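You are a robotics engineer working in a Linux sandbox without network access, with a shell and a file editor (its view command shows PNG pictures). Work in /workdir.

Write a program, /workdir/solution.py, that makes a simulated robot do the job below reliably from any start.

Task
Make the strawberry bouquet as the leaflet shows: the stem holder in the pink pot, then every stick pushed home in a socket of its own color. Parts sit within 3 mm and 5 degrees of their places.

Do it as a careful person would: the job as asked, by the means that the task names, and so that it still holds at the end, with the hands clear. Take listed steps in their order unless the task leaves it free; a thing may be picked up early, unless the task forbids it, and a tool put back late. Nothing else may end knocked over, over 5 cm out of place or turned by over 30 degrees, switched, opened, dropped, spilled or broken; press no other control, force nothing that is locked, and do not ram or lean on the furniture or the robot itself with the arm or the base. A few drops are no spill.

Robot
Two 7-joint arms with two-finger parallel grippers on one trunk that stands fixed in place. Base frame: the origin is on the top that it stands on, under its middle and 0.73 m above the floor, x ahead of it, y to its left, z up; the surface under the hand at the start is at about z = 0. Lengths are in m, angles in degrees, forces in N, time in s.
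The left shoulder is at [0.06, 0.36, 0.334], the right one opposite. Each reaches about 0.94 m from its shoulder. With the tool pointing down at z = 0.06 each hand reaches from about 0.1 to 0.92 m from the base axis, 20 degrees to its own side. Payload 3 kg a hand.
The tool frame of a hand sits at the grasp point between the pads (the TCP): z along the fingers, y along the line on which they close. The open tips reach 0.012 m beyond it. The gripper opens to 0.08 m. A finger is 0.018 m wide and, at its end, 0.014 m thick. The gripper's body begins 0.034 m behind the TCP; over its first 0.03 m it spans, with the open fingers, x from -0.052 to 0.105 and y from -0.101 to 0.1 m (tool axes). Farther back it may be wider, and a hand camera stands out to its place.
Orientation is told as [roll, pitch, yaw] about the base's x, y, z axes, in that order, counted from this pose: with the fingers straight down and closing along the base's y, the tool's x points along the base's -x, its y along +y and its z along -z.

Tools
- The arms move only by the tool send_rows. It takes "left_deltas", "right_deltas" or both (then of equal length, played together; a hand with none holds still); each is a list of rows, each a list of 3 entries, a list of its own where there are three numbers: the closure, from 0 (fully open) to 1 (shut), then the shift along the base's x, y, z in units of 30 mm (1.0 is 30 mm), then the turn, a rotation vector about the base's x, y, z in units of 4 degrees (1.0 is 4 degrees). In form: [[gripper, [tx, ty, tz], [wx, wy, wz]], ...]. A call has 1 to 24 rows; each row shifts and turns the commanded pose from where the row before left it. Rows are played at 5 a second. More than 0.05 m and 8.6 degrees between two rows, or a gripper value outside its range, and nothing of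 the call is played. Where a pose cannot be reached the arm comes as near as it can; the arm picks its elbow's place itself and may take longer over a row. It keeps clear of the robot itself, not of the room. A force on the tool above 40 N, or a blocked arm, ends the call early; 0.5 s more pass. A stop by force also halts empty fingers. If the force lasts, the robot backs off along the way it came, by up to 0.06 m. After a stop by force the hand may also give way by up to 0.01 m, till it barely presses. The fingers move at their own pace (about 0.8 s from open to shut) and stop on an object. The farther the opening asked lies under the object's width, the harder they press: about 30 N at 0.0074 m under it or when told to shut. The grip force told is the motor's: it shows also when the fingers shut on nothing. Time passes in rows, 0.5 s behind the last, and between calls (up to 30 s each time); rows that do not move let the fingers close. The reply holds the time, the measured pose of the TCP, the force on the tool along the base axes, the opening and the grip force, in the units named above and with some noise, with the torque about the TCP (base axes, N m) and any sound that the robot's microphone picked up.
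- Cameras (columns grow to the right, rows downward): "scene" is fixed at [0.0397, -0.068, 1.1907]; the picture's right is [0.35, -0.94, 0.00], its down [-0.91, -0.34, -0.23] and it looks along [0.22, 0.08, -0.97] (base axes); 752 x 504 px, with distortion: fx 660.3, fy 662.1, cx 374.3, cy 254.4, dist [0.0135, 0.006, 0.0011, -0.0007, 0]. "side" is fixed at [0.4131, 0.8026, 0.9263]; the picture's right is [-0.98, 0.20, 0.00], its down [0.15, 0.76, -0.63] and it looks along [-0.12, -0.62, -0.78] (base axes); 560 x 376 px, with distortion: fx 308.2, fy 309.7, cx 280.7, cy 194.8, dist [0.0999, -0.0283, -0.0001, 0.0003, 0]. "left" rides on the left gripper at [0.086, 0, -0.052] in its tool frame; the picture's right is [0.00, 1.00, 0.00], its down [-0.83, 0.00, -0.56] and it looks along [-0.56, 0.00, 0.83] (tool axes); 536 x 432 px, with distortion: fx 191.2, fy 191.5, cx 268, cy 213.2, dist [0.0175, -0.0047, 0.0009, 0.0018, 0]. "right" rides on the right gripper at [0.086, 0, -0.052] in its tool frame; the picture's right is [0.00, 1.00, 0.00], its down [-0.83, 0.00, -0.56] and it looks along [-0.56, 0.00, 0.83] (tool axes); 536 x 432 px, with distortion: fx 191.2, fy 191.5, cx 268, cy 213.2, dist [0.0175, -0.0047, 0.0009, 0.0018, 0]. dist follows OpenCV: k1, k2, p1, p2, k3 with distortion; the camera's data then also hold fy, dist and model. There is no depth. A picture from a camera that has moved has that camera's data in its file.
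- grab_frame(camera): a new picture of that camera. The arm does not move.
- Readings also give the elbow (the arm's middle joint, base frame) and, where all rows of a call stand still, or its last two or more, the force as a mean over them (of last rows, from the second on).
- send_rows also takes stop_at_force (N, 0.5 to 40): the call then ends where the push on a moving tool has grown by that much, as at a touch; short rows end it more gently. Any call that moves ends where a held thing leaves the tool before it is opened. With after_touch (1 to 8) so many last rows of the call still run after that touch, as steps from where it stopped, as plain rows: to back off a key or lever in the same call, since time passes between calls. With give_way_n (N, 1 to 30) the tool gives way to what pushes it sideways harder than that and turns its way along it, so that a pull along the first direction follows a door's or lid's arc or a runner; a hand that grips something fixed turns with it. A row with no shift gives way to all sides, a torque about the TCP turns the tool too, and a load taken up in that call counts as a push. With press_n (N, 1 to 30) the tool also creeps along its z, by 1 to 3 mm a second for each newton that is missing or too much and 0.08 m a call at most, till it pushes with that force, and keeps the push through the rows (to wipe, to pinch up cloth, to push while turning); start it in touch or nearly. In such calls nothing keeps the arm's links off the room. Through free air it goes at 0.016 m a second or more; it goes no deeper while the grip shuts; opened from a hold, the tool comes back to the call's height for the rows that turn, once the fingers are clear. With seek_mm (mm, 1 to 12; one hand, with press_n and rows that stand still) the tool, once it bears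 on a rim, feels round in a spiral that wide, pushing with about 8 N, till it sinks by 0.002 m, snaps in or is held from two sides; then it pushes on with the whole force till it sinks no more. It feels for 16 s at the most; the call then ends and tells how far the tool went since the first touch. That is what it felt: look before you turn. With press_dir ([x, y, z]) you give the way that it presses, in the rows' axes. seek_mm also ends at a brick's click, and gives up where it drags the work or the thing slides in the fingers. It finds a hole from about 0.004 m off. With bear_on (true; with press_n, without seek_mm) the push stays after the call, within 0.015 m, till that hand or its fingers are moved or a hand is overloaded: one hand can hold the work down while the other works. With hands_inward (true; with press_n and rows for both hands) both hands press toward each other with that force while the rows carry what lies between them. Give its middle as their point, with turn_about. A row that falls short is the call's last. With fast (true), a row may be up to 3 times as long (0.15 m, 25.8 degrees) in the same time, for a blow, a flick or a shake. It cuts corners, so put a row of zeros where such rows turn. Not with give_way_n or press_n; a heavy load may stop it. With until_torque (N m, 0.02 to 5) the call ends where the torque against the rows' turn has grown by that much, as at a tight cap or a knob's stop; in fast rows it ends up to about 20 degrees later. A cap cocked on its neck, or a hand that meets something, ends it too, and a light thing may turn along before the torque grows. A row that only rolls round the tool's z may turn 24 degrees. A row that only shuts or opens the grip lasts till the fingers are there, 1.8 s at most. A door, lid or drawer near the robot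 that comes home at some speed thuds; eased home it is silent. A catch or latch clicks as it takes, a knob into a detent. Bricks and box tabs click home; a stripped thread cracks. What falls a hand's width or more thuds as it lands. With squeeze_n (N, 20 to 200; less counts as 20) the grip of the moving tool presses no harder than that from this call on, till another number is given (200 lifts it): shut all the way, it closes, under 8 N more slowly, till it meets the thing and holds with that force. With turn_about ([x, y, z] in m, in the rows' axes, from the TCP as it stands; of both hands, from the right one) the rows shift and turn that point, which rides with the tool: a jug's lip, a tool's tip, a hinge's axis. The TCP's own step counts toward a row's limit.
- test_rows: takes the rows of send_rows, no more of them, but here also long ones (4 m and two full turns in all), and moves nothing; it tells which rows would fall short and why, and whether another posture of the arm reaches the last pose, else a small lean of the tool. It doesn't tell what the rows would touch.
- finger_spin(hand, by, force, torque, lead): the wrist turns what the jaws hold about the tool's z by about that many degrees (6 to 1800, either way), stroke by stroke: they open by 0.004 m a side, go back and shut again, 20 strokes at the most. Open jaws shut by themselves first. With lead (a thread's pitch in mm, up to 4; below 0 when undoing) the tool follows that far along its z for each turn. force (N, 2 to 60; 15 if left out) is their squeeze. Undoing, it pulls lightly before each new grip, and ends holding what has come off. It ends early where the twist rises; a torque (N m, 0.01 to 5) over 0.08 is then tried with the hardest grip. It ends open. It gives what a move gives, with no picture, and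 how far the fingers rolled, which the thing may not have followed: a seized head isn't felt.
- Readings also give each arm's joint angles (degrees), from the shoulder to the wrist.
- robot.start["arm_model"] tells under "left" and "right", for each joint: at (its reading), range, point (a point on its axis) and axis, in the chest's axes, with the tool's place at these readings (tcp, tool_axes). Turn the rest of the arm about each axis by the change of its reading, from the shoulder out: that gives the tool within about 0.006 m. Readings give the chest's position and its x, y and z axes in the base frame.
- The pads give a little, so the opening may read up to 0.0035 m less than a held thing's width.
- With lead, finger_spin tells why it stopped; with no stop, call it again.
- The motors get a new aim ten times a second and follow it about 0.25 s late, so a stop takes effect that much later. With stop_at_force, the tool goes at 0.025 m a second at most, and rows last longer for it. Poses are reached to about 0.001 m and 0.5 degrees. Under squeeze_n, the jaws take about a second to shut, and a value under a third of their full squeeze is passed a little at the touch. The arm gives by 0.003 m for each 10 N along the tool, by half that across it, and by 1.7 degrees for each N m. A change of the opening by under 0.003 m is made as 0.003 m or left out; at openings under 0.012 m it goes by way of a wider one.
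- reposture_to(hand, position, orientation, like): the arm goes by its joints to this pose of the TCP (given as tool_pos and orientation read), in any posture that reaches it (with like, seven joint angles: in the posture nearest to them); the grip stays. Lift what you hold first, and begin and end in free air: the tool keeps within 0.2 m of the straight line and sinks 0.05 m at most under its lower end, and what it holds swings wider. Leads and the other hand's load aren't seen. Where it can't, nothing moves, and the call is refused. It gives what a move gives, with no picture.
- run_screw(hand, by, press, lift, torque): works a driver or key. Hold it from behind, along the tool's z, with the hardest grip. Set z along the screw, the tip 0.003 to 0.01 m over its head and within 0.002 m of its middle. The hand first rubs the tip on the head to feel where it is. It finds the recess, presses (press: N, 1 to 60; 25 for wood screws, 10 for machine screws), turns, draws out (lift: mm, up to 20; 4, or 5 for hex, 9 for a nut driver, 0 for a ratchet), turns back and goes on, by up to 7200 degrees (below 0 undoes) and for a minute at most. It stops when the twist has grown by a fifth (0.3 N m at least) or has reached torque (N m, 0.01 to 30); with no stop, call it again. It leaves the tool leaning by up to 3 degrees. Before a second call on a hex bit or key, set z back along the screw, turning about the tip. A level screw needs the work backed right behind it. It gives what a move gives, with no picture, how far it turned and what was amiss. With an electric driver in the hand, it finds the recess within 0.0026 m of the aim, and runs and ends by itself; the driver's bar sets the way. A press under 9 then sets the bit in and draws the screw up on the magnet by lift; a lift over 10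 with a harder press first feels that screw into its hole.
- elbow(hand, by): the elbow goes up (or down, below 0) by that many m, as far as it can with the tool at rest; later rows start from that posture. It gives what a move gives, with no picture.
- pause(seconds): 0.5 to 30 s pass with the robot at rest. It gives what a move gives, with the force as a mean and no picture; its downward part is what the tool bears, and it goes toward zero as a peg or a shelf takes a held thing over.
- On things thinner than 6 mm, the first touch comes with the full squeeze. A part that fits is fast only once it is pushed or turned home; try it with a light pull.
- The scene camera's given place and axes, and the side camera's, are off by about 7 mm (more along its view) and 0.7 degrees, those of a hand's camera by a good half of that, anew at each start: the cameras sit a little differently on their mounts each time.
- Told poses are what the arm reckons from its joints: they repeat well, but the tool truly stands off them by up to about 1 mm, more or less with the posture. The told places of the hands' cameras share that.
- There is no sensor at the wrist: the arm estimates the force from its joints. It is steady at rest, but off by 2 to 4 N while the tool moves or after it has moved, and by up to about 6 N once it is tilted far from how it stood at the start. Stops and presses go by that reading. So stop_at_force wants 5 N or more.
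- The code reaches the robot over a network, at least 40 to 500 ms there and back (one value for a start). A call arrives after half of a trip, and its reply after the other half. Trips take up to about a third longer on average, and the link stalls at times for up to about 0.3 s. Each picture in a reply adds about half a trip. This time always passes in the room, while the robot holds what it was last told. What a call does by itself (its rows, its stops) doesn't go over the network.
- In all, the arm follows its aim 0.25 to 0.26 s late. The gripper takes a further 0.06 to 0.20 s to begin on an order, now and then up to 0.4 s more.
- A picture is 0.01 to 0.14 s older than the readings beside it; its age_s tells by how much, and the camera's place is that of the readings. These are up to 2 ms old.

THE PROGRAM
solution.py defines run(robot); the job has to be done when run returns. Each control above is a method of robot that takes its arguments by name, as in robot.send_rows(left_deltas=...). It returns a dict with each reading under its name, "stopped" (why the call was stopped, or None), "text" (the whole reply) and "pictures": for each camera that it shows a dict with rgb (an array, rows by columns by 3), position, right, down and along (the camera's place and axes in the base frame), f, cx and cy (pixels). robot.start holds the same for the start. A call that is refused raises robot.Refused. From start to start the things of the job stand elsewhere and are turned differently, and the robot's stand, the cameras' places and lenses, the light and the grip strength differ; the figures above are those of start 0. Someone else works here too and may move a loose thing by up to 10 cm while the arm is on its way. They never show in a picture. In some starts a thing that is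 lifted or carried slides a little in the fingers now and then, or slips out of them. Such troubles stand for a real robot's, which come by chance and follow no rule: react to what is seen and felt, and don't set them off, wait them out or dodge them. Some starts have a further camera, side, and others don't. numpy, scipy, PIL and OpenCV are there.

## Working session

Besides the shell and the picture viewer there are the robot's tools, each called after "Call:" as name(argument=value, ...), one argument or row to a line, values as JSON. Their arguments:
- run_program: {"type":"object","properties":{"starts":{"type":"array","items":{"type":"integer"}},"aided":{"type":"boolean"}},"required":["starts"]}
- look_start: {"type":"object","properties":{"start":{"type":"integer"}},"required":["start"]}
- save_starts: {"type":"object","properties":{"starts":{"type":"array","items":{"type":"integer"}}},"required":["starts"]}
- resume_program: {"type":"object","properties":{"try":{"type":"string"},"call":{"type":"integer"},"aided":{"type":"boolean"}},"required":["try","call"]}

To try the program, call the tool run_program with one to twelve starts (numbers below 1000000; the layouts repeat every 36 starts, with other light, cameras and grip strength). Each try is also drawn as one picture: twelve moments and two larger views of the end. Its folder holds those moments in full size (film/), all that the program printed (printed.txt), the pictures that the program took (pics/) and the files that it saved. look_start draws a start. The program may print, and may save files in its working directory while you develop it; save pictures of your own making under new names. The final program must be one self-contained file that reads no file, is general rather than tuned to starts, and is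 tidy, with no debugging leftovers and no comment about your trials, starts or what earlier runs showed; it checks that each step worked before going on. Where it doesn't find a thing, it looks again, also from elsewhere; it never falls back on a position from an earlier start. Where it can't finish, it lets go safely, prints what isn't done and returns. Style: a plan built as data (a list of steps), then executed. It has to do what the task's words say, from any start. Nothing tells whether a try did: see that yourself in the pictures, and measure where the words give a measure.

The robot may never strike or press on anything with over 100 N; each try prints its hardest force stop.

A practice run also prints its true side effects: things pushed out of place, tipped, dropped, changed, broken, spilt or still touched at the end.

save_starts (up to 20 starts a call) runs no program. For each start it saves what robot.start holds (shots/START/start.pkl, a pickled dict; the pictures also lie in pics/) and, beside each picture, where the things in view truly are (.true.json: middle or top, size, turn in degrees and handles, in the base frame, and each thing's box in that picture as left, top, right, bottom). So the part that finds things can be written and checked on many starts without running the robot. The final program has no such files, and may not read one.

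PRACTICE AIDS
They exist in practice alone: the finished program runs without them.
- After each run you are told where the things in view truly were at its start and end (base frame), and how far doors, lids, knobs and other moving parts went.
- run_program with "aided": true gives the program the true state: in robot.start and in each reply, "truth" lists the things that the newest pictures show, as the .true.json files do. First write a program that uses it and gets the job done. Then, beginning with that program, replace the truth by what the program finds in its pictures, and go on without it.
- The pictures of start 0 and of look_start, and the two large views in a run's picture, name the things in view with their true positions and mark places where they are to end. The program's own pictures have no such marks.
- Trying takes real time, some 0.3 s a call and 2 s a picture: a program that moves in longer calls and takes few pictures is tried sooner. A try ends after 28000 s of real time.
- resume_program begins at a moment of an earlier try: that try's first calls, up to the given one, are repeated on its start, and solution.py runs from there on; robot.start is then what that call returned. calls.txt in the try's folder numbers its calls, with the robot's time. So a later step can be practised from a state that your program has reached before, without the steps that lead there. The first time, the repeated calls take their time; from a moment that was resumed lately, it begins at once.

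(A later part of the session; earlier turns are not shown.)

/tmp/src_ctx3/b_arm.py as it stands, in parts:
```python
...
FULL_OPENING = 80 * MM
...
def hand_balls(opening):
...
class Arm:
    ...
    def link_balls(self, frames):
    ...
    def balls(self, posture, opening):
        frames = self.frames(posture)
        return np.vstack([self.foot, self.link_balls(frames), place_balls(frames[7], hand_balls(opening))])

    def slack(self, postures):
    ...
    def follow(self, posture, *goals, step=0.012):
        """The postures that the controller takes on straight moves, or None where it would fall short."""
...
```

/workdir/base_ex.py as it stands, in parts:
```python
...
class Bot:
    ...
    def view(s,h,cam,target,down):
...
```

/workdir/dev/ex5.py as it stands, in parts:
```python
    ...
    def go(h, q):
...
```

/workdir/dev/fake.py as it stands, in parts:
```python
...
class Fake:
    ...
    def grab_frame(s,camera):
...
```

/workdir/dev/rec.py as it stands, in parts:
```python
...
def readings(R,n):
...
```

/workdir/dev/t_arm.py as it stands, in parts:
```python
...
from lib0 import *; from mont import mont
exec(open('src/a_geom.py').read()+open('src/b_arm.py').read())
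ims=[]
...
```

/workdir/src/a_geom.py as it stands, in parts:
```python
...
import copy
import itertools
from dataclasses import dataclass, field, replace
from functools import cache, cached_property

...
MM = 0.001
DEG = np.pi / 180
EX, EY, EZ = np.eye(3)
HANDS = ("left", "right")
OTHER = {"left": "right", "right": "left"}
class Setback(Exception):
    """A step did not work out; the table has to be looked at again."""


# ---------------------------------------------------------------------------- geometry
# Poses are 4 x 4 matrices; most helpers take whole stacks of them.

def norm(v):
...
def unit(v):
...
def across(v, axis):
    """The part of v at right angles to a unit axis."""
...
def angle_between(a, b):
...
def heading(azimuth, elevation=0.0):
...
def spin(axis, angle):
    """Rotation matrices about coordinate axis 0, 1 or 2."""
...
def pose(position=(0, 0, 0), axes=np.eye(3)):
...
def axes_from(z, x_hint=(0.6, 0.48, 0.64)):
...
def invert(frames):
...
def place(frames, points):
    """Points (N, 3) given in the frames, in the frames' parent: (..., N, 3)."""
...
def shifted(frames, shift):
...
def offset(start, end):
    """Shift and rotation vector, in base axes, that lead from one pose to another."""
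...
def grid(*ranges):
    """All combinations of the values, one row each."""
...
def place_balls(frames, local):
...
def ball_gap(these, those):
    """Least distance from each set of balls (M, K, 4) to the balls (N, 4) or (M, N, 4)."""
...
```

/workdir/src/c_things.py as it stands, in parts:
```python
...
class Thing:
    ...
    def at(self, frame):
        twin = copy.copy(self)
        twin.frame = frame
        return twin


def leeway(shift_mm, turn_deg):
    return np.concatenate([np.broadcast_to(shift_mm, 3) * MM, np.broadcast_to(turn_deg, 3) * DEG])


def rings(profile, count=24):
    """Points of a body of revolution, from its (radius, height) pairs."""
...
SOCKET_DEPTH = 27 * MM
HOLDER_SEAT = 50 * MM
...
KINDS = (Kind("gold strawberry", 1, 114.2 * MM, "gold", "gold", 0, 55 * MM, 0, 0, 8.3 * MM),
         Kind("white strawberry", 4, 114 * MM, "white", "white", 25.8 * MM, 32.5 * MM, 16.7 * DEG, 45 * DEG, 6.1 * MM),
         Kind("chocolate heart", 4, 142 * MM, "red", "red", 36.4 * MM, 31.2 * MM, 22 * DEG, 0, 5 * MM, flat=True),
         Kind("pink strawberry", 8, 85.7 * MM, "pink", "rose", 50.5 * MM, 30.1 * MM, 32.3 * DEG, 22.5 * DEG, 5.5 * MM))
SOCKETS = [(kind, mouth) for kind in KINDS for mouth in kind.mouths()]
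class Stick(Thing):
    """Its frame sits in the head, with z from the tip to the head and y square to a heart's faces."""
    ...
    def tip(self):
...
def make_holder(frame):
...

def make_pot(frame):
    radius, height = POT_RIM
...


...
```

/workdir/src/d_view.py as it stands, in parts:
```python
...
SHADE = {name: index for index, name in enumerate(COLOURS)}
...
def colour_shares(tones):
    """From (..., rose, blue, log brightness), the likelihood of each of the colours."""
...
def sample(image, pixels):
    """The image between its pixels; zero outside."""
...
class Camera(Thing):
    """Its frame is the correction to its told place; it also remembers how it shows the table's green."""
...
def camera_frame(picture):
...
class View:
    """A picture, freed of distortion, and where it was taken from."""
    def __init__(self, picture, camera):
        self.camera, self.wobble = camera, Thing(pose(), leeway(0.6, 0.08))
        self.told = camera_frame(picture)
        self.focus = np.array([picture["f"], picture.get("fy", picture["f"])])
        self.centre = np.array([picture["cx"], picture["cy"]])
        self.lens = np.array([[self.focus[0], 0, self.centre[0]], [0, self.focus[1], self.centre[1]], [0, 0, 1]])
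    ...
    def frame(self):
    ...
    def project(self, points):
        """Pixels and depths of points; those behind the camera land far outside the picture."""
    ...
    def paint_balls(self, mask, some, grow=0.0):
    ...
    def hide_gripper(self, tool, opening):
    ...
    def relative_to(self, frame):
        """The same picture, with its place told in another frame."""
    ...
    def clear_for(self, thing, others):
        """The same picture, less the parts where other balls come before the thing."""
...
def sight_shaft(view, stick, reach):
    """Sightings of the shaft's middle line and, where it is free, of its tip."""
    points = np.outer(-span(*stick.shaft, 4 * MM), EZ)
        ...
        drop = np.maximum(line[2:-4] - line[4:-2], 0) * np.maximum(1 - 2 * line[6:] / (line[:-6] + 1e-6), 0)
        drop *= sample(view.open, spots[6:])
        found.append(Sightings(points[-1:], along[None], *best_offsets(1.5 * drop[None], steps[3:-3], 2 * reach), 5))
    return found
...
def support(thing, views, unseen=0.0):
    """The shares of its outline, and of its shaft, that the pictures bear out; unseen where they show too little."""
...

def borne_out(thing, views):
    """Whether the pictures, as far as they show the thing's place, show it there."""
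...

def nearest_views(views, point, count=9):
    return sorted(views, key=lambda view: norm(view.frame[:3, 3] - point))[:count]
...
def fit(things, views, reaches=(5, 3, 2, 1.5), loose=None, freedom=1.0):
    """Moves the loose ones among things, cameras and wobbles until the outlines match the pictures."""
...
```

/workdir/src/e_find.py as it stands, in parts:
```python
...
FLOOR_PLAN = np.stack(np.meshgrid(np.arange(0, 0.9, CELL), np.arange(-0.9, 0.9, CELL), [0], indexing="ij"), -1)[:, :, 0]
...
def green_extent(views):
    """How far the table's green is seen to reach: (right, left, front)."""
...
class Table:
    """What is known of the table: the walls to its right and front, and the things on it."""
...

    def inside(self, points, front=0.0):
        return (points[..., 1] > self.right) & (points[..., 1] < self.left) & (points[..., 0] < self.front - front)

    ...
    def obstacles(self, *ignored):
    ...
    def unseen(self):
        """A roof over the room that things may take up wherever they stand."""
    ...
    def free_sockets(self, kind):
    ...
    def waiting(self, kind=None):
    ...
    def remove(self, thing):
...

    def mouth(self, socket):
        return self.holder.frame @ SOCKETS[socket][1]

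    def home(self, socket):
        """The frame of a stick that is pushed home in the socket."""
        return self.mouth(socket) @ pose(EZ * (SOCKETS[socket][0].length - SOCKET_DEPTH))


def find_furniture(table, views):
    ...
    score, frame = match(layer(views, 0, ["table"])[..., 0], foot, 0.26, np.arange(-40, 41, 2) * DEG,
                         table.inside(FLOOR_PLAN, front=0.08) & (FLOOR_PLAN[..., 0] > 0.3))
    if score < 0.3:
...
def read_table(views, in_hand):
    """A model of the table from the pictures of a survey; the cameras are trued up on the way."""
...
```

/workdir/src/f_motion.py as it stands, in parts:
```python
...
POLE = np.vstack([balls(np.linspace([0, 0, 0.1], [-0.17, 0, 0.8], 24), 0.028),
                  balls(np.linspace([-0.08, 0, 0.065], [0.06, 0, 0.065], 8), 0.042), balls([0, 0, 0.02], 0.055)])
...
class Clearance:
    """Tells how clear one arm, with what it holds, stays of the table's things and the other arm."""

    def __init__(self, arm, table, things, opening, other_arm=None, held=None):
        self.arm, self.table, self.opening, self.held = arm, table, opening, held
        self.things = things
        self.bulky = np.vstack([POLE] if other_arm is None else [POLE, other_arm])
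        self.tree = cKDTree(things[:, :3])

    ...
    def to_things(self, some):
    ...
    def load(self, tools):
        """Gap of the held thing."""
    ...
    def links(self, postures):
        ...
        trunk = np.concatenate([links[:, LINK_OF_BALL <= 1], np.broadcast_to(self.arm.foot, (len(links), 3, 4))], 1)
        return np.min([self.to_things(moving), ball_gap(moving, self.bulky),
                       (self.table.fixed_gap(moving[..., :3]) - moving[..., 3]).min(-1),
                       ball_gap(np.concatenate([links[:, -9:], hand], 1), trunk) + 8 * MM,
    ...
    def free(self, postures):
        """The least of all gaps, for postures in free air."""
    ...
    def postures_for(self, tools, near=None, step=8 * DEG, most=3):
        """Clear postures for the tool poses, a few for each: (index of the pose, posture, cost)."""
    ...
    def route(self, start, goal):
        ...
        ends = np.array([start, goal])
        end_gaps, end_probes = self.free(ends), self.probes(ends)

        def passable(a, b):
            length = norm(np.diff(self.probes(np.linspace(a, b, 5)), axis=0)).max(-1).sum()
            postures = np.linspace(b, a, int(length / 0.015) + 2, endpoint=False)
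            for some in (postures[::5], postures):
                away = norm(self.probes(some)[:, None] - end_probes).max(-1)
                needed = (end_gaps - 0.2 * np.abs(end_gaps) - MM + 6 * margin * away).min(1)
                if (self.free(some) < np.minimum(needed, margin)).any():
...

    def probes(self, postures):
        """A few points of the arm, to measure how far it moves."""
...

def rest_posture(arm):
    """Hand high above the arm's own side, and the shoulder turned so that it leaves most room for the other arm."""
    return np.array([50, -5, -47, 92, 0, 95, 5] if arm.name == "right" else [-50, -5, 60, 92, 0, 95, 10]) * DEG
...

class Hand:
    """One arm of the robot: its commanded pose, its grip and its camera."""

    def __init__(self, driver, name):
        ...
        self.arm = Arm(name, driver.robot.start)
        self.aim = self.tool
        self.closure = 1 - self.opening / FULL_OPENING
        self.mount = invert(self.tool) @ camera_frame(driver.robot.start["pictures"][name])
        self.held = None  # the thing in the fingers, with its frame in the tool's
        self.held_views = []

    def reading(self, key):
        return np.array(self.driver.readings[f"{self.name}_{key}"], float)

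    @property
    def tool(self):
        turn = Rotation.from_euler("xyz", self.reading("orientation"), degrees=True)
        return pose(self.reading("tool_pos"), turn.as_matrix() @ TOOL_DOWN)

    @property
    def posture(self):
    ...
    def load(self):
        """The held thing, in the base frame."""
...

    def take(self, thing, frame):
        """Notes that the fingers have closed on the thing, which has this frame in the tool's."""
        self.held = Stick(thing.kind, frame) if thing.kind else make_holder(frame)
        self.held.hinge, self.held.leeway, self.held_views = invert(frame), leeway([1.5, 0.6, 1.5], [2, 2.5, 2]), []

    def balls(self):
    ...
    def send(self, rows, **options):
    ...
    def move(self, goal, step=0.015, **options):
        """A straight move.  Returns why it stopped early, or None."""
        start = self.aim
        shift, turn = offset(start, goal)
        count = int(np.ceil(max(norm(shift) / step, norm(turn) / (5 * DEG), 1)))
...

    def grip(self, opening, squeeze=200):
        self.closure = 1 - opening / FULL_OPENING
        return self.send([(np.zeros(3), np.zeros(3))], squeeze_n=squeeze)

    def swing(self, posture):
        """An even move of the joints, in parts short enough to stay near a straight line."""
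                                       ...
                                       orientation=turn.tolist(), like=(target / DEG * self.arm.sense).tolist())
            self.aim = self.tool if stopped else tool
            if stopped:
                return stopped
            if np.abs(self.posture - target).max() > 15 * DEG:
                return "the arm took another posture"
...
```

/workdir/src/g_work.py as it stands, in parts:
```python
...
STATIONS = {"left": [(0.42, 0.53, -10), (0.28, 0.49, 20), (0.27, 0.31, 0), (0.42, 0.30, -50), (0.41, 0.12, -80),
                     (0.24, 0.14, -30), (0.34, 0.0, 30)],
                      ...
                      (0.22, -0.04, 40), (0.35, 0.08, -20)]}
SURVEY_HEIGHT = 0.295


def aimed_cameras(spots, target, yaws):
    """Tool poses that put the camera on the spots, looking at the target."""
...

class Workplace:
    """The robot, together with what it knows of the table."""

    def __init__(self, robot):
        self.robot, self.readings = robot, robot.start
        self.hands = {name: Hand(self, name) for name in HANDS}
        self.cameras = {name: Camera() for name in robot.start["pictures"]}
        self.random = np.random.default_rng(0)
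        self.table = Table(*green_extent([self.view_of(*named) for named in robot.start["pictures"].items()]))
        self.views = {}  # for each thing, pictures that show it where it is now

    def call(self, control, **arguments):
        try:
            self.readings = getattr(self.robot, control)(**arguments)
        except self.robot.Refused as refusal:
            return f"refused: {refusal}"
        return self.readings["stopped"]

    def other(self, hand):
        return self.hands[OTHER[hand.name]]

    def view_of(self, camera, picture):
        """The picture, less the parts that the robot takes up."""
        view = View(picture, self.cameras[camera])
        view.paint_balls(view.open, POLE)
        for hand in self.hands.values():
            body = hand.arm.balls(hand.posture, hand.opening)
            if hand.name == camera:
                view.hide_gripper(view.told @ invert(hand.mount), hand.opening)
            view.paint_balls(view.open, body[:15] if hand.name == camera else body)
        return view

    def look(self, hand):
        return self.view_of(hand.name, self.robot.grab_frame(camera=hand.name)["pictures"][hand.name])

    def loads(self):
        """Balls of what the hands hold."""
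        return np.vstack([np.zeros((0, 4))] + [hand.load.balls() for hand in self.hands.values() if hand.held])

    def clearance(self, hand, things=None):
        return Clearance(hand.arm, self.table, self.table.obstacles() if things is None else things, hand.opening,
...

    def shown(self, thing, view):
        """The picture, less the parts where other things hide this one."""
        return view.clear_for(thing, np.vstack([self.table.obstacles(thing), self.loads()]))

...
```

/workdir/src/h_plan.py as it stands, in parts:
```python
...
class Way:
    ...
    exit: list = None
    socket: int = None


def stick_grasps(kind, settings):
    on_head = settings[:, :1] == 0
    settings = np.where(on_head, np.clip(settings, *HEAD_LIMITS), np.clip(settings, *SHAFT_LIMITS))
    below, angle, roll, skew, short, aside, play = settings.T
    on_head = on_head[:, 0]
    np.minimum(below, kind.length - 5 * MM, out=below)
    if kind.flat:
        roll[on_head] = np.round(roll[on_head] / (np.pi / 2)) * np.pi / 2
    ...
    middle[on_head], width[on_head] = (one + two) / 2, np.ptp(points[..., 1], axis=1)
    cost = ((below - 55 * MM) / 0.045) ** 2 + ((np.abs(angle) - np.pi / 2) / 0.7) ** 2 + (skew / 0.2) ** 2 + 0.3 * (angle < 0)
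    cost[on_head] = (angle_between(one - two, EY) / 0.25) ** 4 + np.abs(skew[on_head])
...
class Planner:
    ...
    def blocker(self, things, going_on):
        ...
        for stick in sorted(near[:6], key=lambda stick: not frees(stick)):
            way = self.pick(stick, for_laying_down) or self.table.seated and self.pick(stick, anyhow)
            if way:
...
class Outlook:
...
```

View /workdir/v/a.png

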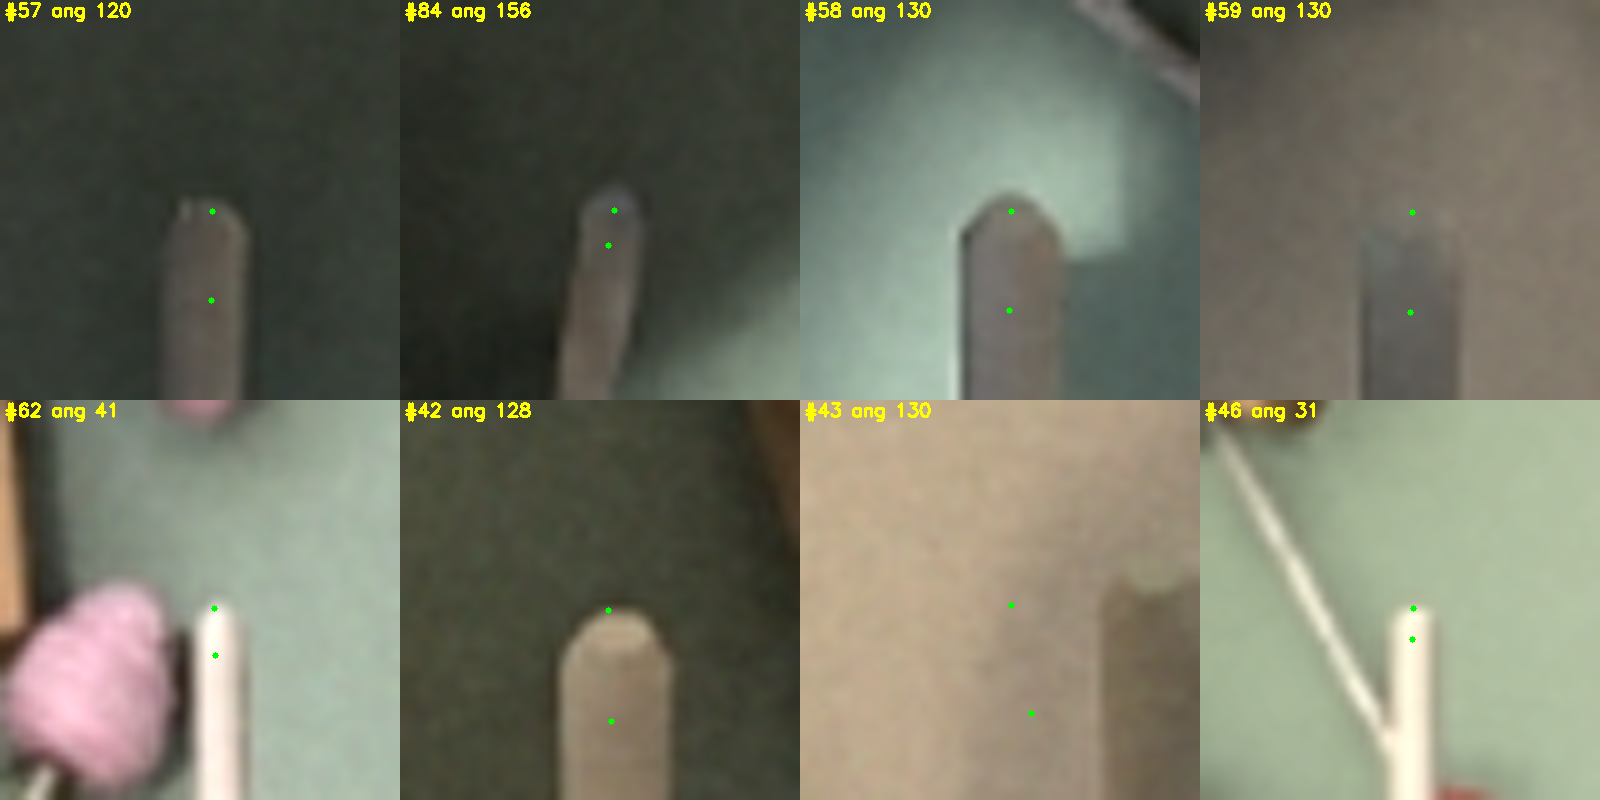

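```bash
cd /workdir && cp -r src backup/src_ctx4 && python3 - <<'E'
import re
def sub(f,a,b,n=1):
    s=open(f).read(); assert s.count(a)>=1,(f,a); 
    if n==1: assert s.count(a)==1,(f,a,s.count(a))
    open(f,'w').write(s.replace(a,b))
# a_geom
sub('src/a_geom.py','''    """A step did not work out; the table has to be looked at again."""
''','''    """A step did not work out; the table has to be looked at again."""


class Detour(Setback):
    """A way did not work out, but the table is as it was; another way can be tried at once."""
''')
# arm
sub('src/b_arm.py','''        frames = self.frames(posture)
        return np.vstack([self.foot, self.link_balls(frames), place_balls(frames[7], hand_balls(opening))])
''','''        """The whole arm, as the other arm has to keep clear of it."""
        frames = self.frames(posture)
        return np.vstack([self.foot, self.link_balls(frames) + [0, 0, 0, 10 * MM], place_balls(frames[7], hand_balls(opening))])

    def probes(self, postures):
        """A few points of the arm, to measure how far it moves."""
        frames = self.frames(postures)
        tips = place(frames[..., 7, :, :], np.array([[0, 0, 0.1], [0.1, 0, -0.06], [0, 0.1, -0.06], [0, -0.1, -0.06]]))
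        return np.concatenate([frames[..., 3:5, :3, 3], tips], -2)

    def apart(self, postures, others):
        return norm(self.probes(postures) - self.probes(others)).max(-1)
''')
# things
sub('src/c_things.py','''        twin.frame = frame
        return twin
''','''        twin.frame = frame
        return twin

    def loosened(self, leeway):
        """A twin with this leeway along and about the base's axes."""
        twin = copy.copy(self)
        twin.hinge, twin.leeway = pose(axes=self.frame[:3, :3].T), leeway
        return twin
''')
# view
sub('src/d_view.py','''        drop *= sample(view.open, spots[6:])
        found''','''        around = np.array([spots[6:], spots[3:-3] + sideways[-1], spots[3:-3] - sideways[-1]])
        drop *= (colour_shares(sample(view.tones, around))[..., :2].sum(-1) * sample(view.open, around)).min(0)
        found''')
sub('src/d_view.py','''and, where it is free, of its tip."""''','''and, where it ends before green, of its tip."""''')
s=open('src/d_view.py').read()
a=s.index('def borne_out'); b=s.index('def nearest_views')
s=s[:a]+'''def coloured(stick, view):
    """The share of its head that shows in its colour; a half where the picture shows too little."""
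    pixels, _ = view.project(place(stick.frame, stick.core))
    shown = sample(view.open, pixels)
    return (colour_shares(sample(view.tones, pixels))[:, SHADE[stick.kind.colour]] @ shown + 1) / (shown.sum() + 2)


def evidence(thing, view):
    """From 0 to 1, how well the picture bears out the thing's pose, as far as it shows the place."""
    outline_share, shaft_share = support(thing, [view], unseen=0.5)
    return (2 * outline_share + shaft_share) / 3 * min(1, 2 * coloured(thing, view)) if thing.kind else outline_share


def shows_tip(view, stick):
    return any(tip.trust[0] > 0.4 and abs(tip.offsets[0]) < 1 for tip in sight_shaft(view, stick, 2)[1:])


'''+s[b:]
open('src/d_view.py','w').write(s)
# motion
f='src/f_motion.py'
sub(f,'''        self.bulky = np.vstack([POLE] if other_arm is None else [POLE, other_arm])
''','''        self.other_arm, self.bulky = other_arm, np.vstack([POLE, other_arm])
''')
sub(f,'opening, other_arm=None, held=None','opening, other_arm, held=None')
sub(f,'''ball_gap(moving, self.bulky),
''','''ball_gap(moving, self.bulky), ball_gap(hand, self.other_arm),
''')
s=open(f).read(); a=s.index('    def probes(self'); b=s.index('\ndef rest_posture'); s=s[:a].rstrip()+'\n\n'+s[b:]; open(f,'w').write(s)
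sub(f,'''        end_gaps, end_probes = self.free(ends), self.probes(ends)
''','''        end_gaps = self.free(ends)
''')
sub(f,'''            length = norm(np.diff(self.probes(np.linspace(a, b, 5)), axis=0)).max(-1).sum()
            postures = np.linspace(b, a, int(length / 0.015) + 2, endpoint=False)
''','''            coarse = np.linspace(a, b, 5)
            postures = np.linspace(b, a, int(self.arm.apart(coarse[1:], coarse[:-1]).sum() / 0.015) + 2, endpoint=False)
''')
sub(f,'''                away = norm(self.probes(some)[:, None] - end_probes).max(-1)
''','''                away = self.arm.apart(some[:, None], ends)
''')
sub(f,'''its commanded pose, its grip and its camera''','''its pose, its grip and its camera''')
sub(f,'''        self.aim = self.tool
        self.closure''','''        self.closure''')
sub(f,'''        self.held_views = []

    def reading''','''
    def reading''')
sub(f,'''        self.held.hinge, self.held.leeway, self.held_views = invert(frame), leeway([1.5, 0.6, 1.5], [2, 2.5, 2]), []
''','''        self.held.hinge, self.held.leeway = invert(frame), leeway([2, 1, 2], [3, 5, 3])
''')
s=open(f).read(); a=s.index('        start = self.aim\n'); b=s.index('    def grip(')
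s=s[:a]+'''        shift, turn = offset(self.tool, goal)
        count = int(np.ceil(max(norm(shift) / step, norm(turn) / (5 * DEG), 1)))
        for first in range(0, count, 24):
            stopped = self.send([(shift / count, turn / count)] * min(24, count - first), **options)
            if stopped:
                return stopped
        return None

'''+s[b:]; open(f,'w').write(s)
sub(f,'''            self.aim = self.tool if stopped else tool
''','')
sub(f,'''            if np.abs(self.posture - target).max() > 15 * DEG:''','''            if self.arm.apart(self.posture, target) > 0.05:''')
E
grep -n "strayed\|borne_out\|held_views\|\.aim\|Clearance(" src/*.py | cut -c1-110
```

```text
src/g_work.py:56:        return Clearance(hand.arm, self.table, self.table.obstacles() if things is None else 
src/g_work.py:113:        if not borne_out(trial, views):
src/g_work.py:115:        if strayed(thing, trial, views[-1]) > 2.5 * MM:
src/g_work.py:126:        if not borne_out(trial, [view]):
src/g_work.py:128:        if strayed(hand.held, trial, view, tip=False) > MM:
src/g_work.py:129:            hand.held.frame, hand.held_views = trial.frame, []
src/g_work.py:130:        hand.held_views = hand.held_views[-2:] + [view]
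src/g_work.py:131:        fit([hand.held], hand.held_views, (3, 2, 1.5))
src/h_plan.py:172:        return Clearance(hand.arm, self.table, things, 0.05, idle.balls(rest_posture(idle), 
src/h_plan.py:204:        room = Clearance(None, self.table, things, 0, np.vstack([hand.arm.foot for hand in c
src/h_plan.py:304:        room = Clearance(None, self.table, things, 0, np.vstack([hand.arm.foot for hand in c
src/i_job.py:34:        hand.move(shifted(hand.aim, shift), step=0.01, stop_at_force=20)
src/i_job.py:37:            hand.move(shifted(hand.aim, shift))
src/i_job.py:69:        planned, start, views = thing.frame, hand.aim, list(first_views)
src/i_job.py:82:                    hand.move(backed(hand.aim, 0.7 * MM))
src/i_job.py:100:        start = hand.aim
src/i_job.py:128:        giver.move(backed(giver.aim), stop_at_force=20)
src/i_job.py:145:        start, planned = hand.aim, hand.held.frame
src/i_job.py:173:                hand.held_views = []
src/i_job.py:183:        self.back_off(hand, -hand.aim[:3, 2] * BACK_OFF)
src/i_job.py:208:        self.back_off(hand, -hand.aim[:3, 2] * BACK_OFF)
```

```bash
cd /workdir && python3 - <<'E'
s=open('src/g_work.py').read()
head=s[:s.index('class Workplace')]
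open('src/g_work.py','w').write(head+'''class Workplace:
    """The robot, together with what it knows of the table."""

    def __init__(self, robot):
        self.robot, self.readings = robot, robot.start
        self.hands = {name: Hand(self, name) for name in HANDS}
        self.cameras = {name: Camera() for name in HANDS}
        self.random = np.random.default_rng(0)
        self.table = Table(*green_extent([View(picture, Camera()) for picture in robot.start["pictures"].values()]))

    def call(self, control, **arguments):
        try:
            self.readings = getattr(self.robot, control)(**arguments)
        except self.robot.Refused as refusal:
            return f"refused: {refusal}"
        return self.readings["stopped"]

    def other(self, hand):
        return self.hands[OTHER[hand.name]]

    def clearance(self, hand, things=None):
        return Clearance(hand.arm, self.table, self.table.obstacles() if things is None else things, hand.opening,
                         self.other(hand).balls(), hand.held and hand.held.balls())

    def travel(self, hand, posture, things=None):
        if hand.arm.apart(hand.posture, posture) < 8 * MM:
            return
        route = self.clearance(hand, things).route(hand.posture, posture)
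        if route is None:
            raise Detour(f"the {hand.name} hand has no clear way")
        for waypoint in route:
            stopped = hand.swing(waypoint)
            if stopped:
                raise (Detour if stopped.startswith("refused") else Setback)(f"the {hand.name} hand was held up: {stopped}")

    def park(self, hand, things=None):
        self.travel(hand, rest_posture(hand.arm), things)

    def go_to_any(self, hand, tools, costs, things=None):
        """Goes to the cheapest of the tool poses that is in free air and can be reached.  Tells if there was one."""
        clear = self.clearance(hand, things)
        roomy = np.nonzero(np.min([*clear.hand(tools, hand.opening), clear.load(tools)], 0) > 12 * MM)[0]
        index, postures, strain = clear.postures_for(tools[roomy], hand.posture, 10 * DEG, 1)
        for posture in postures[np.argsort(0.5 * strain + costs[roomy[index]])[:12:4]]:
            with suppress(Detour):
                self.travel(hand, posture, things)
                return True
        return False

    def look(self, hand):
        """A picture from the hand's camera, less its own gripper."""
        view = View(self.robot.grab_frame(camera=hand.name)["pictures"][hand.name], self.cameras[hand.name])
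        view.hide_gripper(hand.tool_of(view), hand.opening)
        loads = [some.load.balls() for some in self.hands.values() if some.held]
        view.bodies = np.vstack([POLE, self.other(hand).arm.balls(self.other(hand).posture, self.other(hand).opening),
                                 hand.balls()[:15], *loads])
        return view

    def look_from(self, hand, spot, target, yaw, things):
        """A picture from the nearest viewpoint that can be reached, or None."""
        toward_middle = -np.sign(spot[1])
        changes = grid([0, -0.04, 0.04], np.array([0, 0.05, 0.1]) * toward_middle, [0, 0.03, 0.06, 0.1, 0.15, 0.2],
                       np.array([0, -25, 25, -55, 55, -90, 90]) * DEG)
        tools = aimed_cameras(spot + changes[:, :3], target, yaw + changes[:, 3])
        if not self.go_to_any(hand, tools, 15 * norm(changes[:, :3]) + 0.5 * np.abs(changes[:, 3]), things):
            return None
        view = self.look(hand)
        view.paint_balls(view.open, view.bodies, MM)
        return view

    def survey(self):
        """Looks over the whole table, from places that differ a little each time, and models it anew."""
        things, views = np.vstack([self.table.obstacles(), self.table.unseen()]), []
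        for hand in sorted(self.hands.values(), key=lambda hand: hand.held is not None):
            self.park(hand)
        for hand in self.hands.values():
            for x, y, yaw in STATIONS[hand.name] + self.random.uniform(-1, 1, (7, 3)) * [0.02, 0.02, 20]:
                target = self.table.middle + [x, y, 0]
                views.append(self.look_from(hand, target + EZ * SURVEY_HEIGHT, target, yaw * DEG, things))
            self.park(hand, things)
        self.table = read_table([view for view in views if view], [hand.held for hand in self.hands.values() if hand.held])

    def shown(self, thing, view, known_as=None):
        """The picture, less the parts where the robot or other things hide this one."""
        return view.clear_for(thing, np.vstack([self.table.obstacles(known_as or thing), view.bodies]))

    def spot(self, thing, view, guesses=(), known_as=None):
        """A twin of the thing where the picture shows it, or None.

        An arm's told pose is off by some millimetres, differently in each posture, so a hand is
        steered by where its own camera shows a thing from close by.
        """
        trials = {}
        for frame in (thing.frame, *guesses):
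            trial = thing.at(frame).loosened(leeway([4, 4, 3], [2, 2, 4] if thing.kind else [0.3, 0.3, 2]))
            shown = self.shown(trial, view, known_as or thing)
            fit([trial], [shown], (7, 4, 2.5, 1.5))
            trials[trial] = evidence(trial, shown) * (1 if trials else 1.15)
        best = max(trials, key=trials.get)
        return best if trials[best] > SEEN else None

    def refit_hold(self, hand, view, reaches):
        """The held thing fitted to the picture, and the picture with its place told in the tool's frame."""
        view, trial = view.relative_to(hand.tool_of(view)), hand.held.at(hand.held.frame)
        fit([trial], [view], reaches)
        return trial, view

    def measure_hold(self, hand):
        """Finds out where the held stick's tip is, by looking at it before bare table."""
        things = np.vstack([self.table.obstacles(), POLE, *(some.arm.foot for some in self.hands.values())])
        for _ in range(3):
            scale = self.random.uniform(0, 1, (600, 1))
            shifts, turns = (self.random.normal(0, size, (600, 3)) * scale for size in (0.1, 0.5))
            tools = pose(hand.tool[:3, 3] + shifts, Rotation.from_rotvec(turns).as_matrix() @ hand.tool[:3, :3])
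            eyes, tips = place(tools, np.array([hand.mount[:3, 3], hand.held.tip])).swapaxes(0, 1)
            rays = unit(tips - eyes)
            reach = eyes[:, 2] / np.maximum(-rays[:, 2], 0.01)
            spots = eyes[:, None] + rays[:, None] * (reach[:, None] * np.linspace(0.3, 1, 20))[..., None]
            room = Clearance(None, self.table, things, 0, things[:0]).to_things(np.pad(spots, ((0, 0), (0, 0), (0, 1))))
            bare = (rays[:, 2] < -0.55) & (room > 0.025) & self.table.inside(spots[:, -1], 0.1) & (spots[:, -1, 0] > 0.15)
            costs = 10 * norm(shifts) + 2 * norm(turns) - 30 * room
            if bare.any() and self.go_to_any(hand, tools[bare], costs[bare]):
                trial, view = self.refit_hold(hand, self.look(hand), (10, 6, 3, 2, 1.5))
                if evidence(trial, view) > SEEN and shows_tip(view, trial):
                    hand.held.frame = trial.frame
                    return
        raise Setback(f"the stick in the {hand.name} hand cannot be made out")

    def has_slid(self, hand, view, by_tip):
        trial, view = self.refit_hold(hand, view, (4, 2.5, 1.5))
        if by_tip and shows_tip(view, trial) and norm(trial.tip - hand.held.tip) > 2.5 * MM:
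            return True
        return evidence(trial, view) > evidence(hand.held, view) + 0.2
''')
def sub(f,a,b):
    s=open(f).read(); assert s.count(a)==1,(f,a,s.count(a)); open(f,'w').write(s.replace(a,b))
sub('src/a_geom.py','import itertools\n','import itertools\nfrom contextlib import suppress\n')
sub('src/g_work.py','SURVEY_HEIGHT = 0.295\n','SURVEY_HEIGHT = 0.295\nSEEN = 0.25  # the evidence from which on a thing counts as seen\n')
sub('src/f_motion.py','''    def take(self''','''    def tool_of(self, view):
        """The tool's pose when its camera took the picture."""
        return view.told @ invert(self.mount)

    def take(self''')
sub('src/e_find.py','''    def inside(self, points, front=0.0):
        return (points[..., 1] > self.right) & (points[..., 1] < self.left) & (points[..., 0] < self.front - front)''','''    def inside(self, points, margin=0.0):
        return (points[..., 1] > self.right + margin) & (points[..., 1] < self.left - margin) & (points[..., 0] < self.front - margin)''')
sub('src/e_find.py','table.inside(FLOOR_PLAN, front=0.08)','table.inside(FLOOR_PLAN, 0.08)')
sub('src/d_view.py','''        self.told = camera_frame(picture)
''','''        self.told = camera_frame(picture)
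        self.bodies = np.zeros((0, 4))  # balls of the robot and of its load at that moment
''')
E
grep -n "def clear_for" -A10 src/d_view.py
```

```text
125:    def clear_for(self, thing, others):
126-        """The same picture, less the parts where other balls come before the thing."""
127-        twin, own = copy.copy(self), thing.balls()
128-        (pixels, depth), (own_pixels, own_depth) = self.project(others[:, :3]), self.project(own[:, :3])
129-        apart = (norm(pixels[:, None] - own_pixels) / self.focus[0] - (others[:, 3] / depth)[:, None] - own[:, 3] / own_depth)
130-        before = ((apart < 0.04) & (depth[:, None] < own_depth)).any(1)
131-        twin.open = self.open.copy()
132-        twin.paint_balls(twin.open, others[before], 0.5 * MM)
133-        return twin
134-
135-
```

```bash
cd /workdir && python3 - <<'E'
def sub(f,a,b):
    s=open(f).read(); assert s.count(a)==1,(f,a,s.count(a)); open(f,'w').write(s.replace(a,b))
f='src/g_work.py'
sub(f,'def shown(self, thing, view, known_as=None):','def shown(self, thing, view):')
sub(f,'obstacles(known_as or thing)','obstacles(thing)')
sub(f,'def spot(self, thing, view, guesses=(), known_as=None):','def spot(self, thing, view, *guesses):')
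sub(f,'''        for frame in (thing.frame, *guesses):''','''        for frame in guesses or [thing.frame]:''')
sub(f,'''self.shown(trial, view, known_as or thing)''','''view.clear_for(trial, np.vstack([self.table.obstacles(thing), view.bodies]))''')
sub(f,'''A twin of the thing where the picture shows it, or None.''','''A twin of the thing where the picture shows it, near its frame or the guessed ones; or None.''')
E
cat > src/i_job.py <<'E'
# ---------------------------------------------------------------------------- doing things

TOUCH = 7  # N
CLOSE_LOOK = 25 * MM  # how far from a tight grasp a second picture is taken
HOVER = 5 * MM  # height of a stick's tip over its socket for the last picture
FEELERS = (0, 2 * MM, -2 * MM)  # where the tip is tried, toward the camera and away from it


class Job(Workplace):
    """The handling of the things; each action checks its outcome and raises Setback if it failed."""

    def __init__(self, robot):
        super().__init__(robot)
        self.shunned = []  # tool poses that did not work

    @property
    def planner(self):
        return Planner(self.table, self.hands, self.shunned)

    @property
    def loaded(self):
        return next((hand for hand in self.hands.values() if hand.held), None)

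    @contextmanager
    def taking(self, way, posture=None, things=None):
        """Goes to the start of the way.  After a setback the hand comes back there, and the way is shunned."""
        start = None
        try:
            self.travel(way.hand, way.posture if posture is None else posture, things)
            start = way.hand.tool
            yield
        except Setback:
            self.shunned.append(way.tool)
            if start is not None:
                way.hand.move(start, step=0.01, stop_at_force=20)
            raise

    def ease(self, hand, goal, force=TOUCH):
        """A straight move that ends at a touch.  Returns how far from the goal it ended."""
        stopped = hand.move(goal, step=5 * MM, stop_at_force=force)
        if stopped and "force" not in stopped:
            raise Setback(f"the {hand.name} hand was held up: {stopped}")
        return norm(hand.tool[:3, 3] - goal[:3, 3]) if stopped else 0.0

    def back_off(self, hand):
        """Out along the way in, and on for as long again where there is room."""
        shift = -hand.tool[:3, 2] * BACK_OFF
        twice = self.farther(hand, hand.posture, shift, 2) is not None
        hand.move(shifted(hand.tool, shift * (1 + twice)), step=0.01, stop_at_force=20)

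    def farther(self, hand, posture, shift, times=1):
        """The posture after so many straight moves, if the last leads into more open room; else None."""
        trail = hand.arm.follow(posture, shifted(hand.arm.tool(posture), shift * times))
        if trail is not None:
            gaps = self.clearance(hand).free(trail[len(trail) * (times - 1) // times:])
            if gaps.min() >= min(gaps[0] - MM, 8 * MM):
                return trail[-1]
        return None

    def check_hold(self, hand):
        if not hand.holds:
            raise Setback(f"the {hand.name} hand has lost its load")

    def release(self, hand, play):
        hand.grip(hand.opening + 2 * MM + 2 * play)
        hand.held = None

    def close_on(self, way, seen):
        """Goes in by sight and shuts the fingers.  Returns the thing's frame in the tool's."""
        hand, grasp, thing = way.hand, way.grasp, way.thing
        for distance in (CLOSE_LOOK, 0) if grasp.cost > 2 else (0,):
            if seen is None:
                raise Setback("a thing is not where it was seen")
            if not way.suits(seen):
                raise Setback("a thing has moved")
            short = self.ease(hand, backed(shifted(way.tool, way.shift_for(seen)), distance))
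            if short > 3 * MM:
                raise Setback(f"the {hand.name} hand met something on its way in")
            if short:
                hand.move(backed(hand.tool, 0.7 * MM))
            if distance:
                seen = self.spot(thing, self.look(hand), seen.frame) or seen
        frame = invert(hand.tool) @ seen.frame
        hand.grip(0, 20 if thing.kind and grasp.on_head else 200)
        if not max(grasp.width - 6 * MM, EMPTY) < hand.opening < grasp.width + 3 * MM:
            hand.grip(grasp.opening)
            raise Setback(f"the {hand.name} hand did not get hold")
        middle = place(frame @ grasp.tool, EY[None] * -grasp.settings[5])[0]
        return shifted(frame, -middle[1] * EY)

    def pick(self, way):
        hand, thing = way.hand, way.thing
        self.park(self.other(hand))
        hand.grip(min(hand.opening, way.grasp.opening))
        with self.taking(way):
            hand.grip(way.grasp.opening)
            hand.take(thing, self.close_on(way, self.spot(thing, self.look(hand))))
            self.table.remove(thing)
            start = hand.tool
            for shift in way.exit:
                if self.ease(hand, shifted(start, shift), 15) > 0.02:
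                    self.ease(hand, start)
                    self.release(hand, 4 * MM)
                    raise Setback("a thing is caught where it lies")
        self.check_hold(hand)

    def hand_over(self, giver, going_on):
        ways = self.planner.hand_over(giver, going_on)
        if ways is None:
            raise Detour("the hands find no way to meet")
        (give, take), taker, held = ways, self.other(giver), giver.held
        self.park(taker)
        with self.taking(give):
            self.check_hold(giver)
        taker.grip(take.grasp.opening)
        with self.taking(take):
            view = self.look(taker, without=giver)
            take.thing = giver.load
            turns = [giver.tool @ pose(axes=spin(1, turn)) @ held.frame for turn in np.arange(-30, 31, 5) * DEG]
            seen = self.spot(take.thing, view, take.thing.frame, *turns)
            if seen and not take.suits(seen):
                held.frame = invert(giver.tool) @ seen.frame
                raise Detour("the stick has turned in the fingers")
            frame = self.close_on(take, seen)
        self.release(giver, RELEASE)
        taker.take(held, frame)
        giver.move(backed(giver.tool), stop_at_force=20)
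        self.park(giver)
        self.check_hold(taker)

    def take_aim(self, way, holder, far):
        """Looks from over the socket.  Returns the holder as seen from here, and the tool pose that puts the stick home."""
        hand = way.hand
        view = self.look(hand)
        self.check_hold(hand)
        if self.has_slid(hand, view, by_tip=far):
            raise Detour("the stick has slid in the fingers")
        holder = self.spot(self.table.holder, view, holder.frame)
        if holder is None or norm(holder.position - self.table.holder.position) > 0.01:
            raise Setback("the holder is not where it was seen")
        home, tool = home_in(holder, way.socket), way.tool if far else hand.tool
        tilt = np.cross((tool @ hand.held.frame)[:3, 2], home[:3, 2]) * far
        axes = Rotation.from_rotvec(tilt).as_matrix() @ (tool @ hand.held.frame)[:3, :3]
        length = EZ * hand.held.kind.length
        return holder, pose(place(home, -length[None])[0], axes) @ pose(length) @ invert(hand.held.frame)

    def insert(self, way):
        """Pushes the held stick home and lets go."""
        hand, table = way.hand, self.table
        out = table.home(way.socket)[:3, 2]
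        self.park(self.other(hand))
        with self.taking(way, self.farther(hand, way.posture, out * 0.03)):
            holder, target = self.take_aim(way, table.holder, far=True)
            for feeler in FEELERS:
                if self.ease(hand, shifted(target, out * (SOCKET_DEPTH + HOVER))) > 3 * MM:
                    raise Setback("the stick met something on its way to the socket")
                holder, target = self.take_aim(way, holder, far=False)
                aim = shifted(target, feeler * unit(across(target[:3, 0], out)))
                self.ease(hand, shifted(aim, out * (SOCKET_DEPTH + HOVER - 2 * MM)))
                self.ease(hand, shifted(aim, -out * 5 * MM))
                if (hand.tool[:3, 3] - target[:3, 3]) @ out < 5 * MM:
                    break
                hand.move(shifted(target, out * (SOCKET_DEPTH + HOVER + 3 * MM)), step=0.01)
            else:
                raise Detour("the stick does not find its socket")
        home = home_in(holder, way.socket)
        stick = Stick(hand.held.kind, pose(home[:3, 3], axes_from(out, hand.load.frame[:3, 0])), socket=way.socket)
        self.release(hand, 4 * MM)
        table.sticks.append(stick)
        self.back_off(hand)
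        view = self.shown(stick, self.look(hand))
        fit([stick], [view], (7, 4, 2.5, 1.5))
        stands = evidence(stick, view) > SEEN and angle_between(stick.axis, out) < 6 * DEG
        stick.frame = table.holder.frame @ invert(holder.frame) @ stick.frame
        if not stands:
            raise Setback("the stick is not seen standing in its socket")

    def set_down(self, hand, target):
        """Lowers the held thing till it touches, lets go and backs off.  Returns the thing."""
        self.ease(hand, shifted(target, EZ * 0.02))
        self.ease(hand, shifted(target, -EZ * 5 * MM))
        if hand.tool[2, 3] - target[2, 3] > 5 * MM:
            raise Detour("something is in the way of setting down")
        frame, kind = hand.load.frame, hand.held.kind
        self.release(hand, 6 * MM)
        self.back_off(hand)
        if kind:
            self.table.sticks.append(Stick(kind, frame))
            return self.table.sticks[-1]
        self.table.holder = make_holder(pose(frame[:3, 3] * [1, 1, 0], axes_from(EZ, frame[:3, 0])))
        return self.table.holder

    def unload(self, hand):
        """Puts what the hand holds on a free spot, by way of the other hand where it must."""
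        way = self.planner.lay_down(hand)
        if way is None and hand.held.kind:
            self.hand_over(hand, for_laying_down)
            way = self.planner.lay_down(self.other(hand))
        if way is None:
            raise Setback("there is no place to put a thing down")
        self.park(self.other(way.hand))
        with self.taking(way):
            self.check_hold(way.hand)
            self.set_down(way.hand, way.tool)
        self.survey()

    def deliver(self, hand):
        """Gets the held stick into a socket, changing hands where it must."""
        outlook = Outlook(self.planner, hand.held.kind)
        for _ in range(4):
            on_head, way = norm(hand.held.position) < 25 * MM, None
            limit = min(outlook.handing_on(hand, on_head) + 3, IMPOSSIBLE)
            if on_head and angle_between(-hand.held.axis, spin(1, 7 * DEG) @ EZ) < 45 * DEG:
                self.park(self.other(hand))
                self.measure_hold(hand)
                way = self.planner.plant(hand, outlook.urgency)
            if cost_of(way) < limit:
                return self.insert(way)
            self.hand_over(hand, outlook.going_on)
            hand = self.other(hand)
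        raise Detour("the stick cannot be brought to a socket")

    def clear_away(self, way):
        """Moves a stick out of the way."""
        self.pick(way)
        self.unload(way.hand)

    def fetch(self, wanted, going_on):
        """Picks up the one of wanted() that is most pressing, first clearing away what lies in the way."""
        for _ in range(4):
            if not wanted():
                raise Setback("the next thing is not in sight")
            way = self.planner.most_pressing(wanted(), going_on)
            if way:
                self.pick(way)
                return way.hand
            way = self.planner.blocker(wanted(), going_on)
            if way is None:
                break
            self.clear_away(way)
        raise Setback("the next thing is out of reach")

    def inspect_holder(self, first):
        """Measures the holder in the pot from all round."""
        holder, views, things = self.table.holder, [self.look(first)], self.table.obstacles()
        for hand in (first, self.other(first)):
            for azimuth in np.sign(hand.arm.shoulder[1]) * np.array([70]) * DEG:
                spot = holder.position + heading(azimuth) * 0.09 + EZ * 0.17
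                views.append(self.look_from(hand, spot, holder.position, azimuth + np.pi, things))
            self.park(hand)
        views = [self.shown(holder, view) for view in views if view]
        fit([holder], views, (7, 4, 2.5, 1.5), [holder] + [view.wobble for view in views])
        if support(holder, views)[0] < SEEN or not self.table.seated:
            raise Setback("the holder is not seen to sit in the pot")

    # The steps of the plan.

    def seat_holder(self):
        if self.loaded and self.loaded.held.kind:
            self.unload(self.loaded)
        hand = self.loaded or self.fetch(lambda: [self.table.holder], anyhow)
        way, table = self.planner.seat(hand, self.planner.holder_turn()), self.table
        if way is None:
            self.unload(hand)
            raise Detour("the pot is out of this hand's reach")
        axes = (way.tool @ hand.held.frame)[:3, :3]
        self.park(self.other(hand))
        with self.taking(way):
            view = self.look(hand)
            self.check_hold(hand)
            held, own_view = self.refit_hold(hand, view, (7, 4, 2.5, 1.5))
            if evidence(held, own_view) > SEEN:
                hand.held.frame = held.frame
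            pot = self.spot(table.pot, view)
            if pot is None or norm(pot.position - table.pot.position) > 0.01:
                raise Setback("the pot has moved")
            holder = self.set_down(hand, pose(pot.position + EZ * HOLDER_SEAT, axes) @ invert(hand.held.frame))
        holder.frame = pose(table.pot.position + EZ * HOLDER_SEAT, holder.frame[:3, :3])
        self.inspect_holder(hand)

    def make_room(self, kind):
        """Moves away the sticks that the bouquet would fence in once it has this kind."""
        for _ in range(3):
            way = None if self.loaded else self.planner.fenced_in(kind)
            if way is None:
                return
            self.clear_away(way)

    def plant_stick(self, kind):
        if self.loaded and self.loaded.held.kind is not kind:
            self.unload(self.loaded)
        if not self.loaded:
            outlook = Outlook(self.planner, kind)
            if not outlook.possible:
                raise Setback(f"no socket for a {kind.name} can be reached")
            self.fetch(lambda: self.table.waiting(kind), outlook.going_on)
        self.deliver(self.loaded)

    def take_stock(self):
        for hand in self.hands.values():
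            if hand.held and not hand.holds:
                self.release(hand, RELEASE)
        self.survey()

    def let_go(self):
        """Puts down whatever is still held, and takes both hands out of the way."""
        for _ in range(3):
            with suppress(Setback):
                if self.loaded:
                    self.unload(self.loaded)
                for hand in self.hands.values():
                    self.park(hand)


# ---------------------------------------------------------------------------- the plan

@dataclass(frozen=True)
class Step:
    """One line of the plan; it is due until the bouquet has this many sticks of the kind."""
    action: str
    kind: Kind = None
    count: int = 0

    def due(self, table):
        if self.kind is None:
            return not table.seated
        return table.seated and self.kind.count - len(table.free_sockets(self.kind)) < self.count

    def carry_out(self, job):
        getattr(job, self.action)(*[self.kind] * (self.kind is not None))


PLAN = [Step("seat_holder")] + [step for kind in KINDS for step in [Step("make_room", kind, 1)]
                                + [Step("plant_stick", kind, count + 1) for count in range(kind.count)]]
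SURVEYS = 8
TRIES_A_STEP = 8


def work_through(job, tries):
    """Carries out the steps that are due.  Tells whether there was any."""
    busy = False
    for step in PLAN:
        while step.due(job.table) and tries[step] < TRIES_A_STEP:
            tries[step] += 1
            try:
                step.carry_out(job)
                busy = busy or step.action != "make_room"
                break
            except Detour as detour:
                print(f"Another way is needed: {detour}.")
                busy = True
    return busy


def run(robot):
    job, tries = Job(robot), dict.fromkeys(PLAN, 0)
    for _ in range(SURVEYS):
        try:
            job.take_stock()
            if not work_through(job, tries):
                break
        except Setback as setback:
            print(f"Setback: {setback}.")
    job.let_go()
    if not job.table.seated:
        print("Not done: the stem holder is not in the pot.")
    for kind in KINDS:
        if job.table.free_sockets(kind):
            print(f"Not done: {len(job.table.free_sockets(kind))} of the sockets for a {kind.name} are empty.")
E
python3 - <<'E'
def sub(f,a,b):
    s=open(f).read(); assert s.count(a)==1,(f,a,s.count(a)); open(f,'w').write(s.replace(a,b))
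sub('src/a_geom.py','import suppress','import contextmanager, suppress')
sub('src/f_motion.py','''    @property
    def load(self):''','''    @property
    def holds(self):
        return self.held is not None and self.opening > EMPTY

    @property
    def load(self):''')
sub('src/f_motion.py','''class Hand:''','''EMPTY = 1.2 * MM  # the opening under which the fingers have nothing between them


class Hand:''')
sub('src/f_motion.py','''        self.closure = 1 - opening / FULL_OPENING
        return self.send''','''        if abs(opening - self.opening) > 1.5 * MM:
            self.closure = 1 - opening / FULL_OPENING
            self.send''')
sub('src/g_work.py','''    def look(self, hand):''','''    def look(self, hand, without=None):''')
sub('src/g_work.py','''if some.held]
        view.bodies''','''if some.held and some is not without]
        view.bodies''')
sub('src/h_plan.py','''    socket: int = None

''','''    socket: int = None

    def shift_for(self, seen):
        """How far the grasp has to shift to meet the thing where it is seen."""
        return (seen.frame @ self.grasp.tool)[:3, 3] - self.tool[:3, 3]

    def suits(self, seen):
        return norm(self.shift_for(seen)) < 9 * MM and angle_between(seen.axis, self.thing.axis) < 9 * DEG

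''')
sub('src/h_plan.py','((below - 55 * MM) / 0.045) ** 2','((below - 42 * MM) / 0.04) ** 2')
sub('src/h_plan.py','''            way = self.pick(stick, for_laying_down) or self.table.seated and self.pick(stick, anyhow)''','''            way = self.pick(stick, for_laying_down) or self.pick(stick, anyhow)''')
sub('src/e_find.py','''    def mouth(self, socket):
        return self.holder.frame @ SOCKETS[socket][1]

    def home(self, socket):
        """The frame of a stick that is pushed home in the socket."""
        return self.mouth(socket) @ pose(EZ * (SOCKETS[socket][0].length - SOCKET_DEPTH))
''','''    def home(self, socket):
        return home_in(self.holder, socket)
''')
sub('src/c_things.py','''def make_pot(''','''def home_in(holder, socket):
    """The frame of a stick that is pushed home in the socket."""
    kind, mouth = SOCKETS[socket]
    return holder.frame @ mouth @ pose(EZ * (kind.length - SOCKET_DEPTH))


def make_pot(''')
E
grep -n "\.mouth(" src/*.py dev/*.py | head -3
```

```text
(no output)
```

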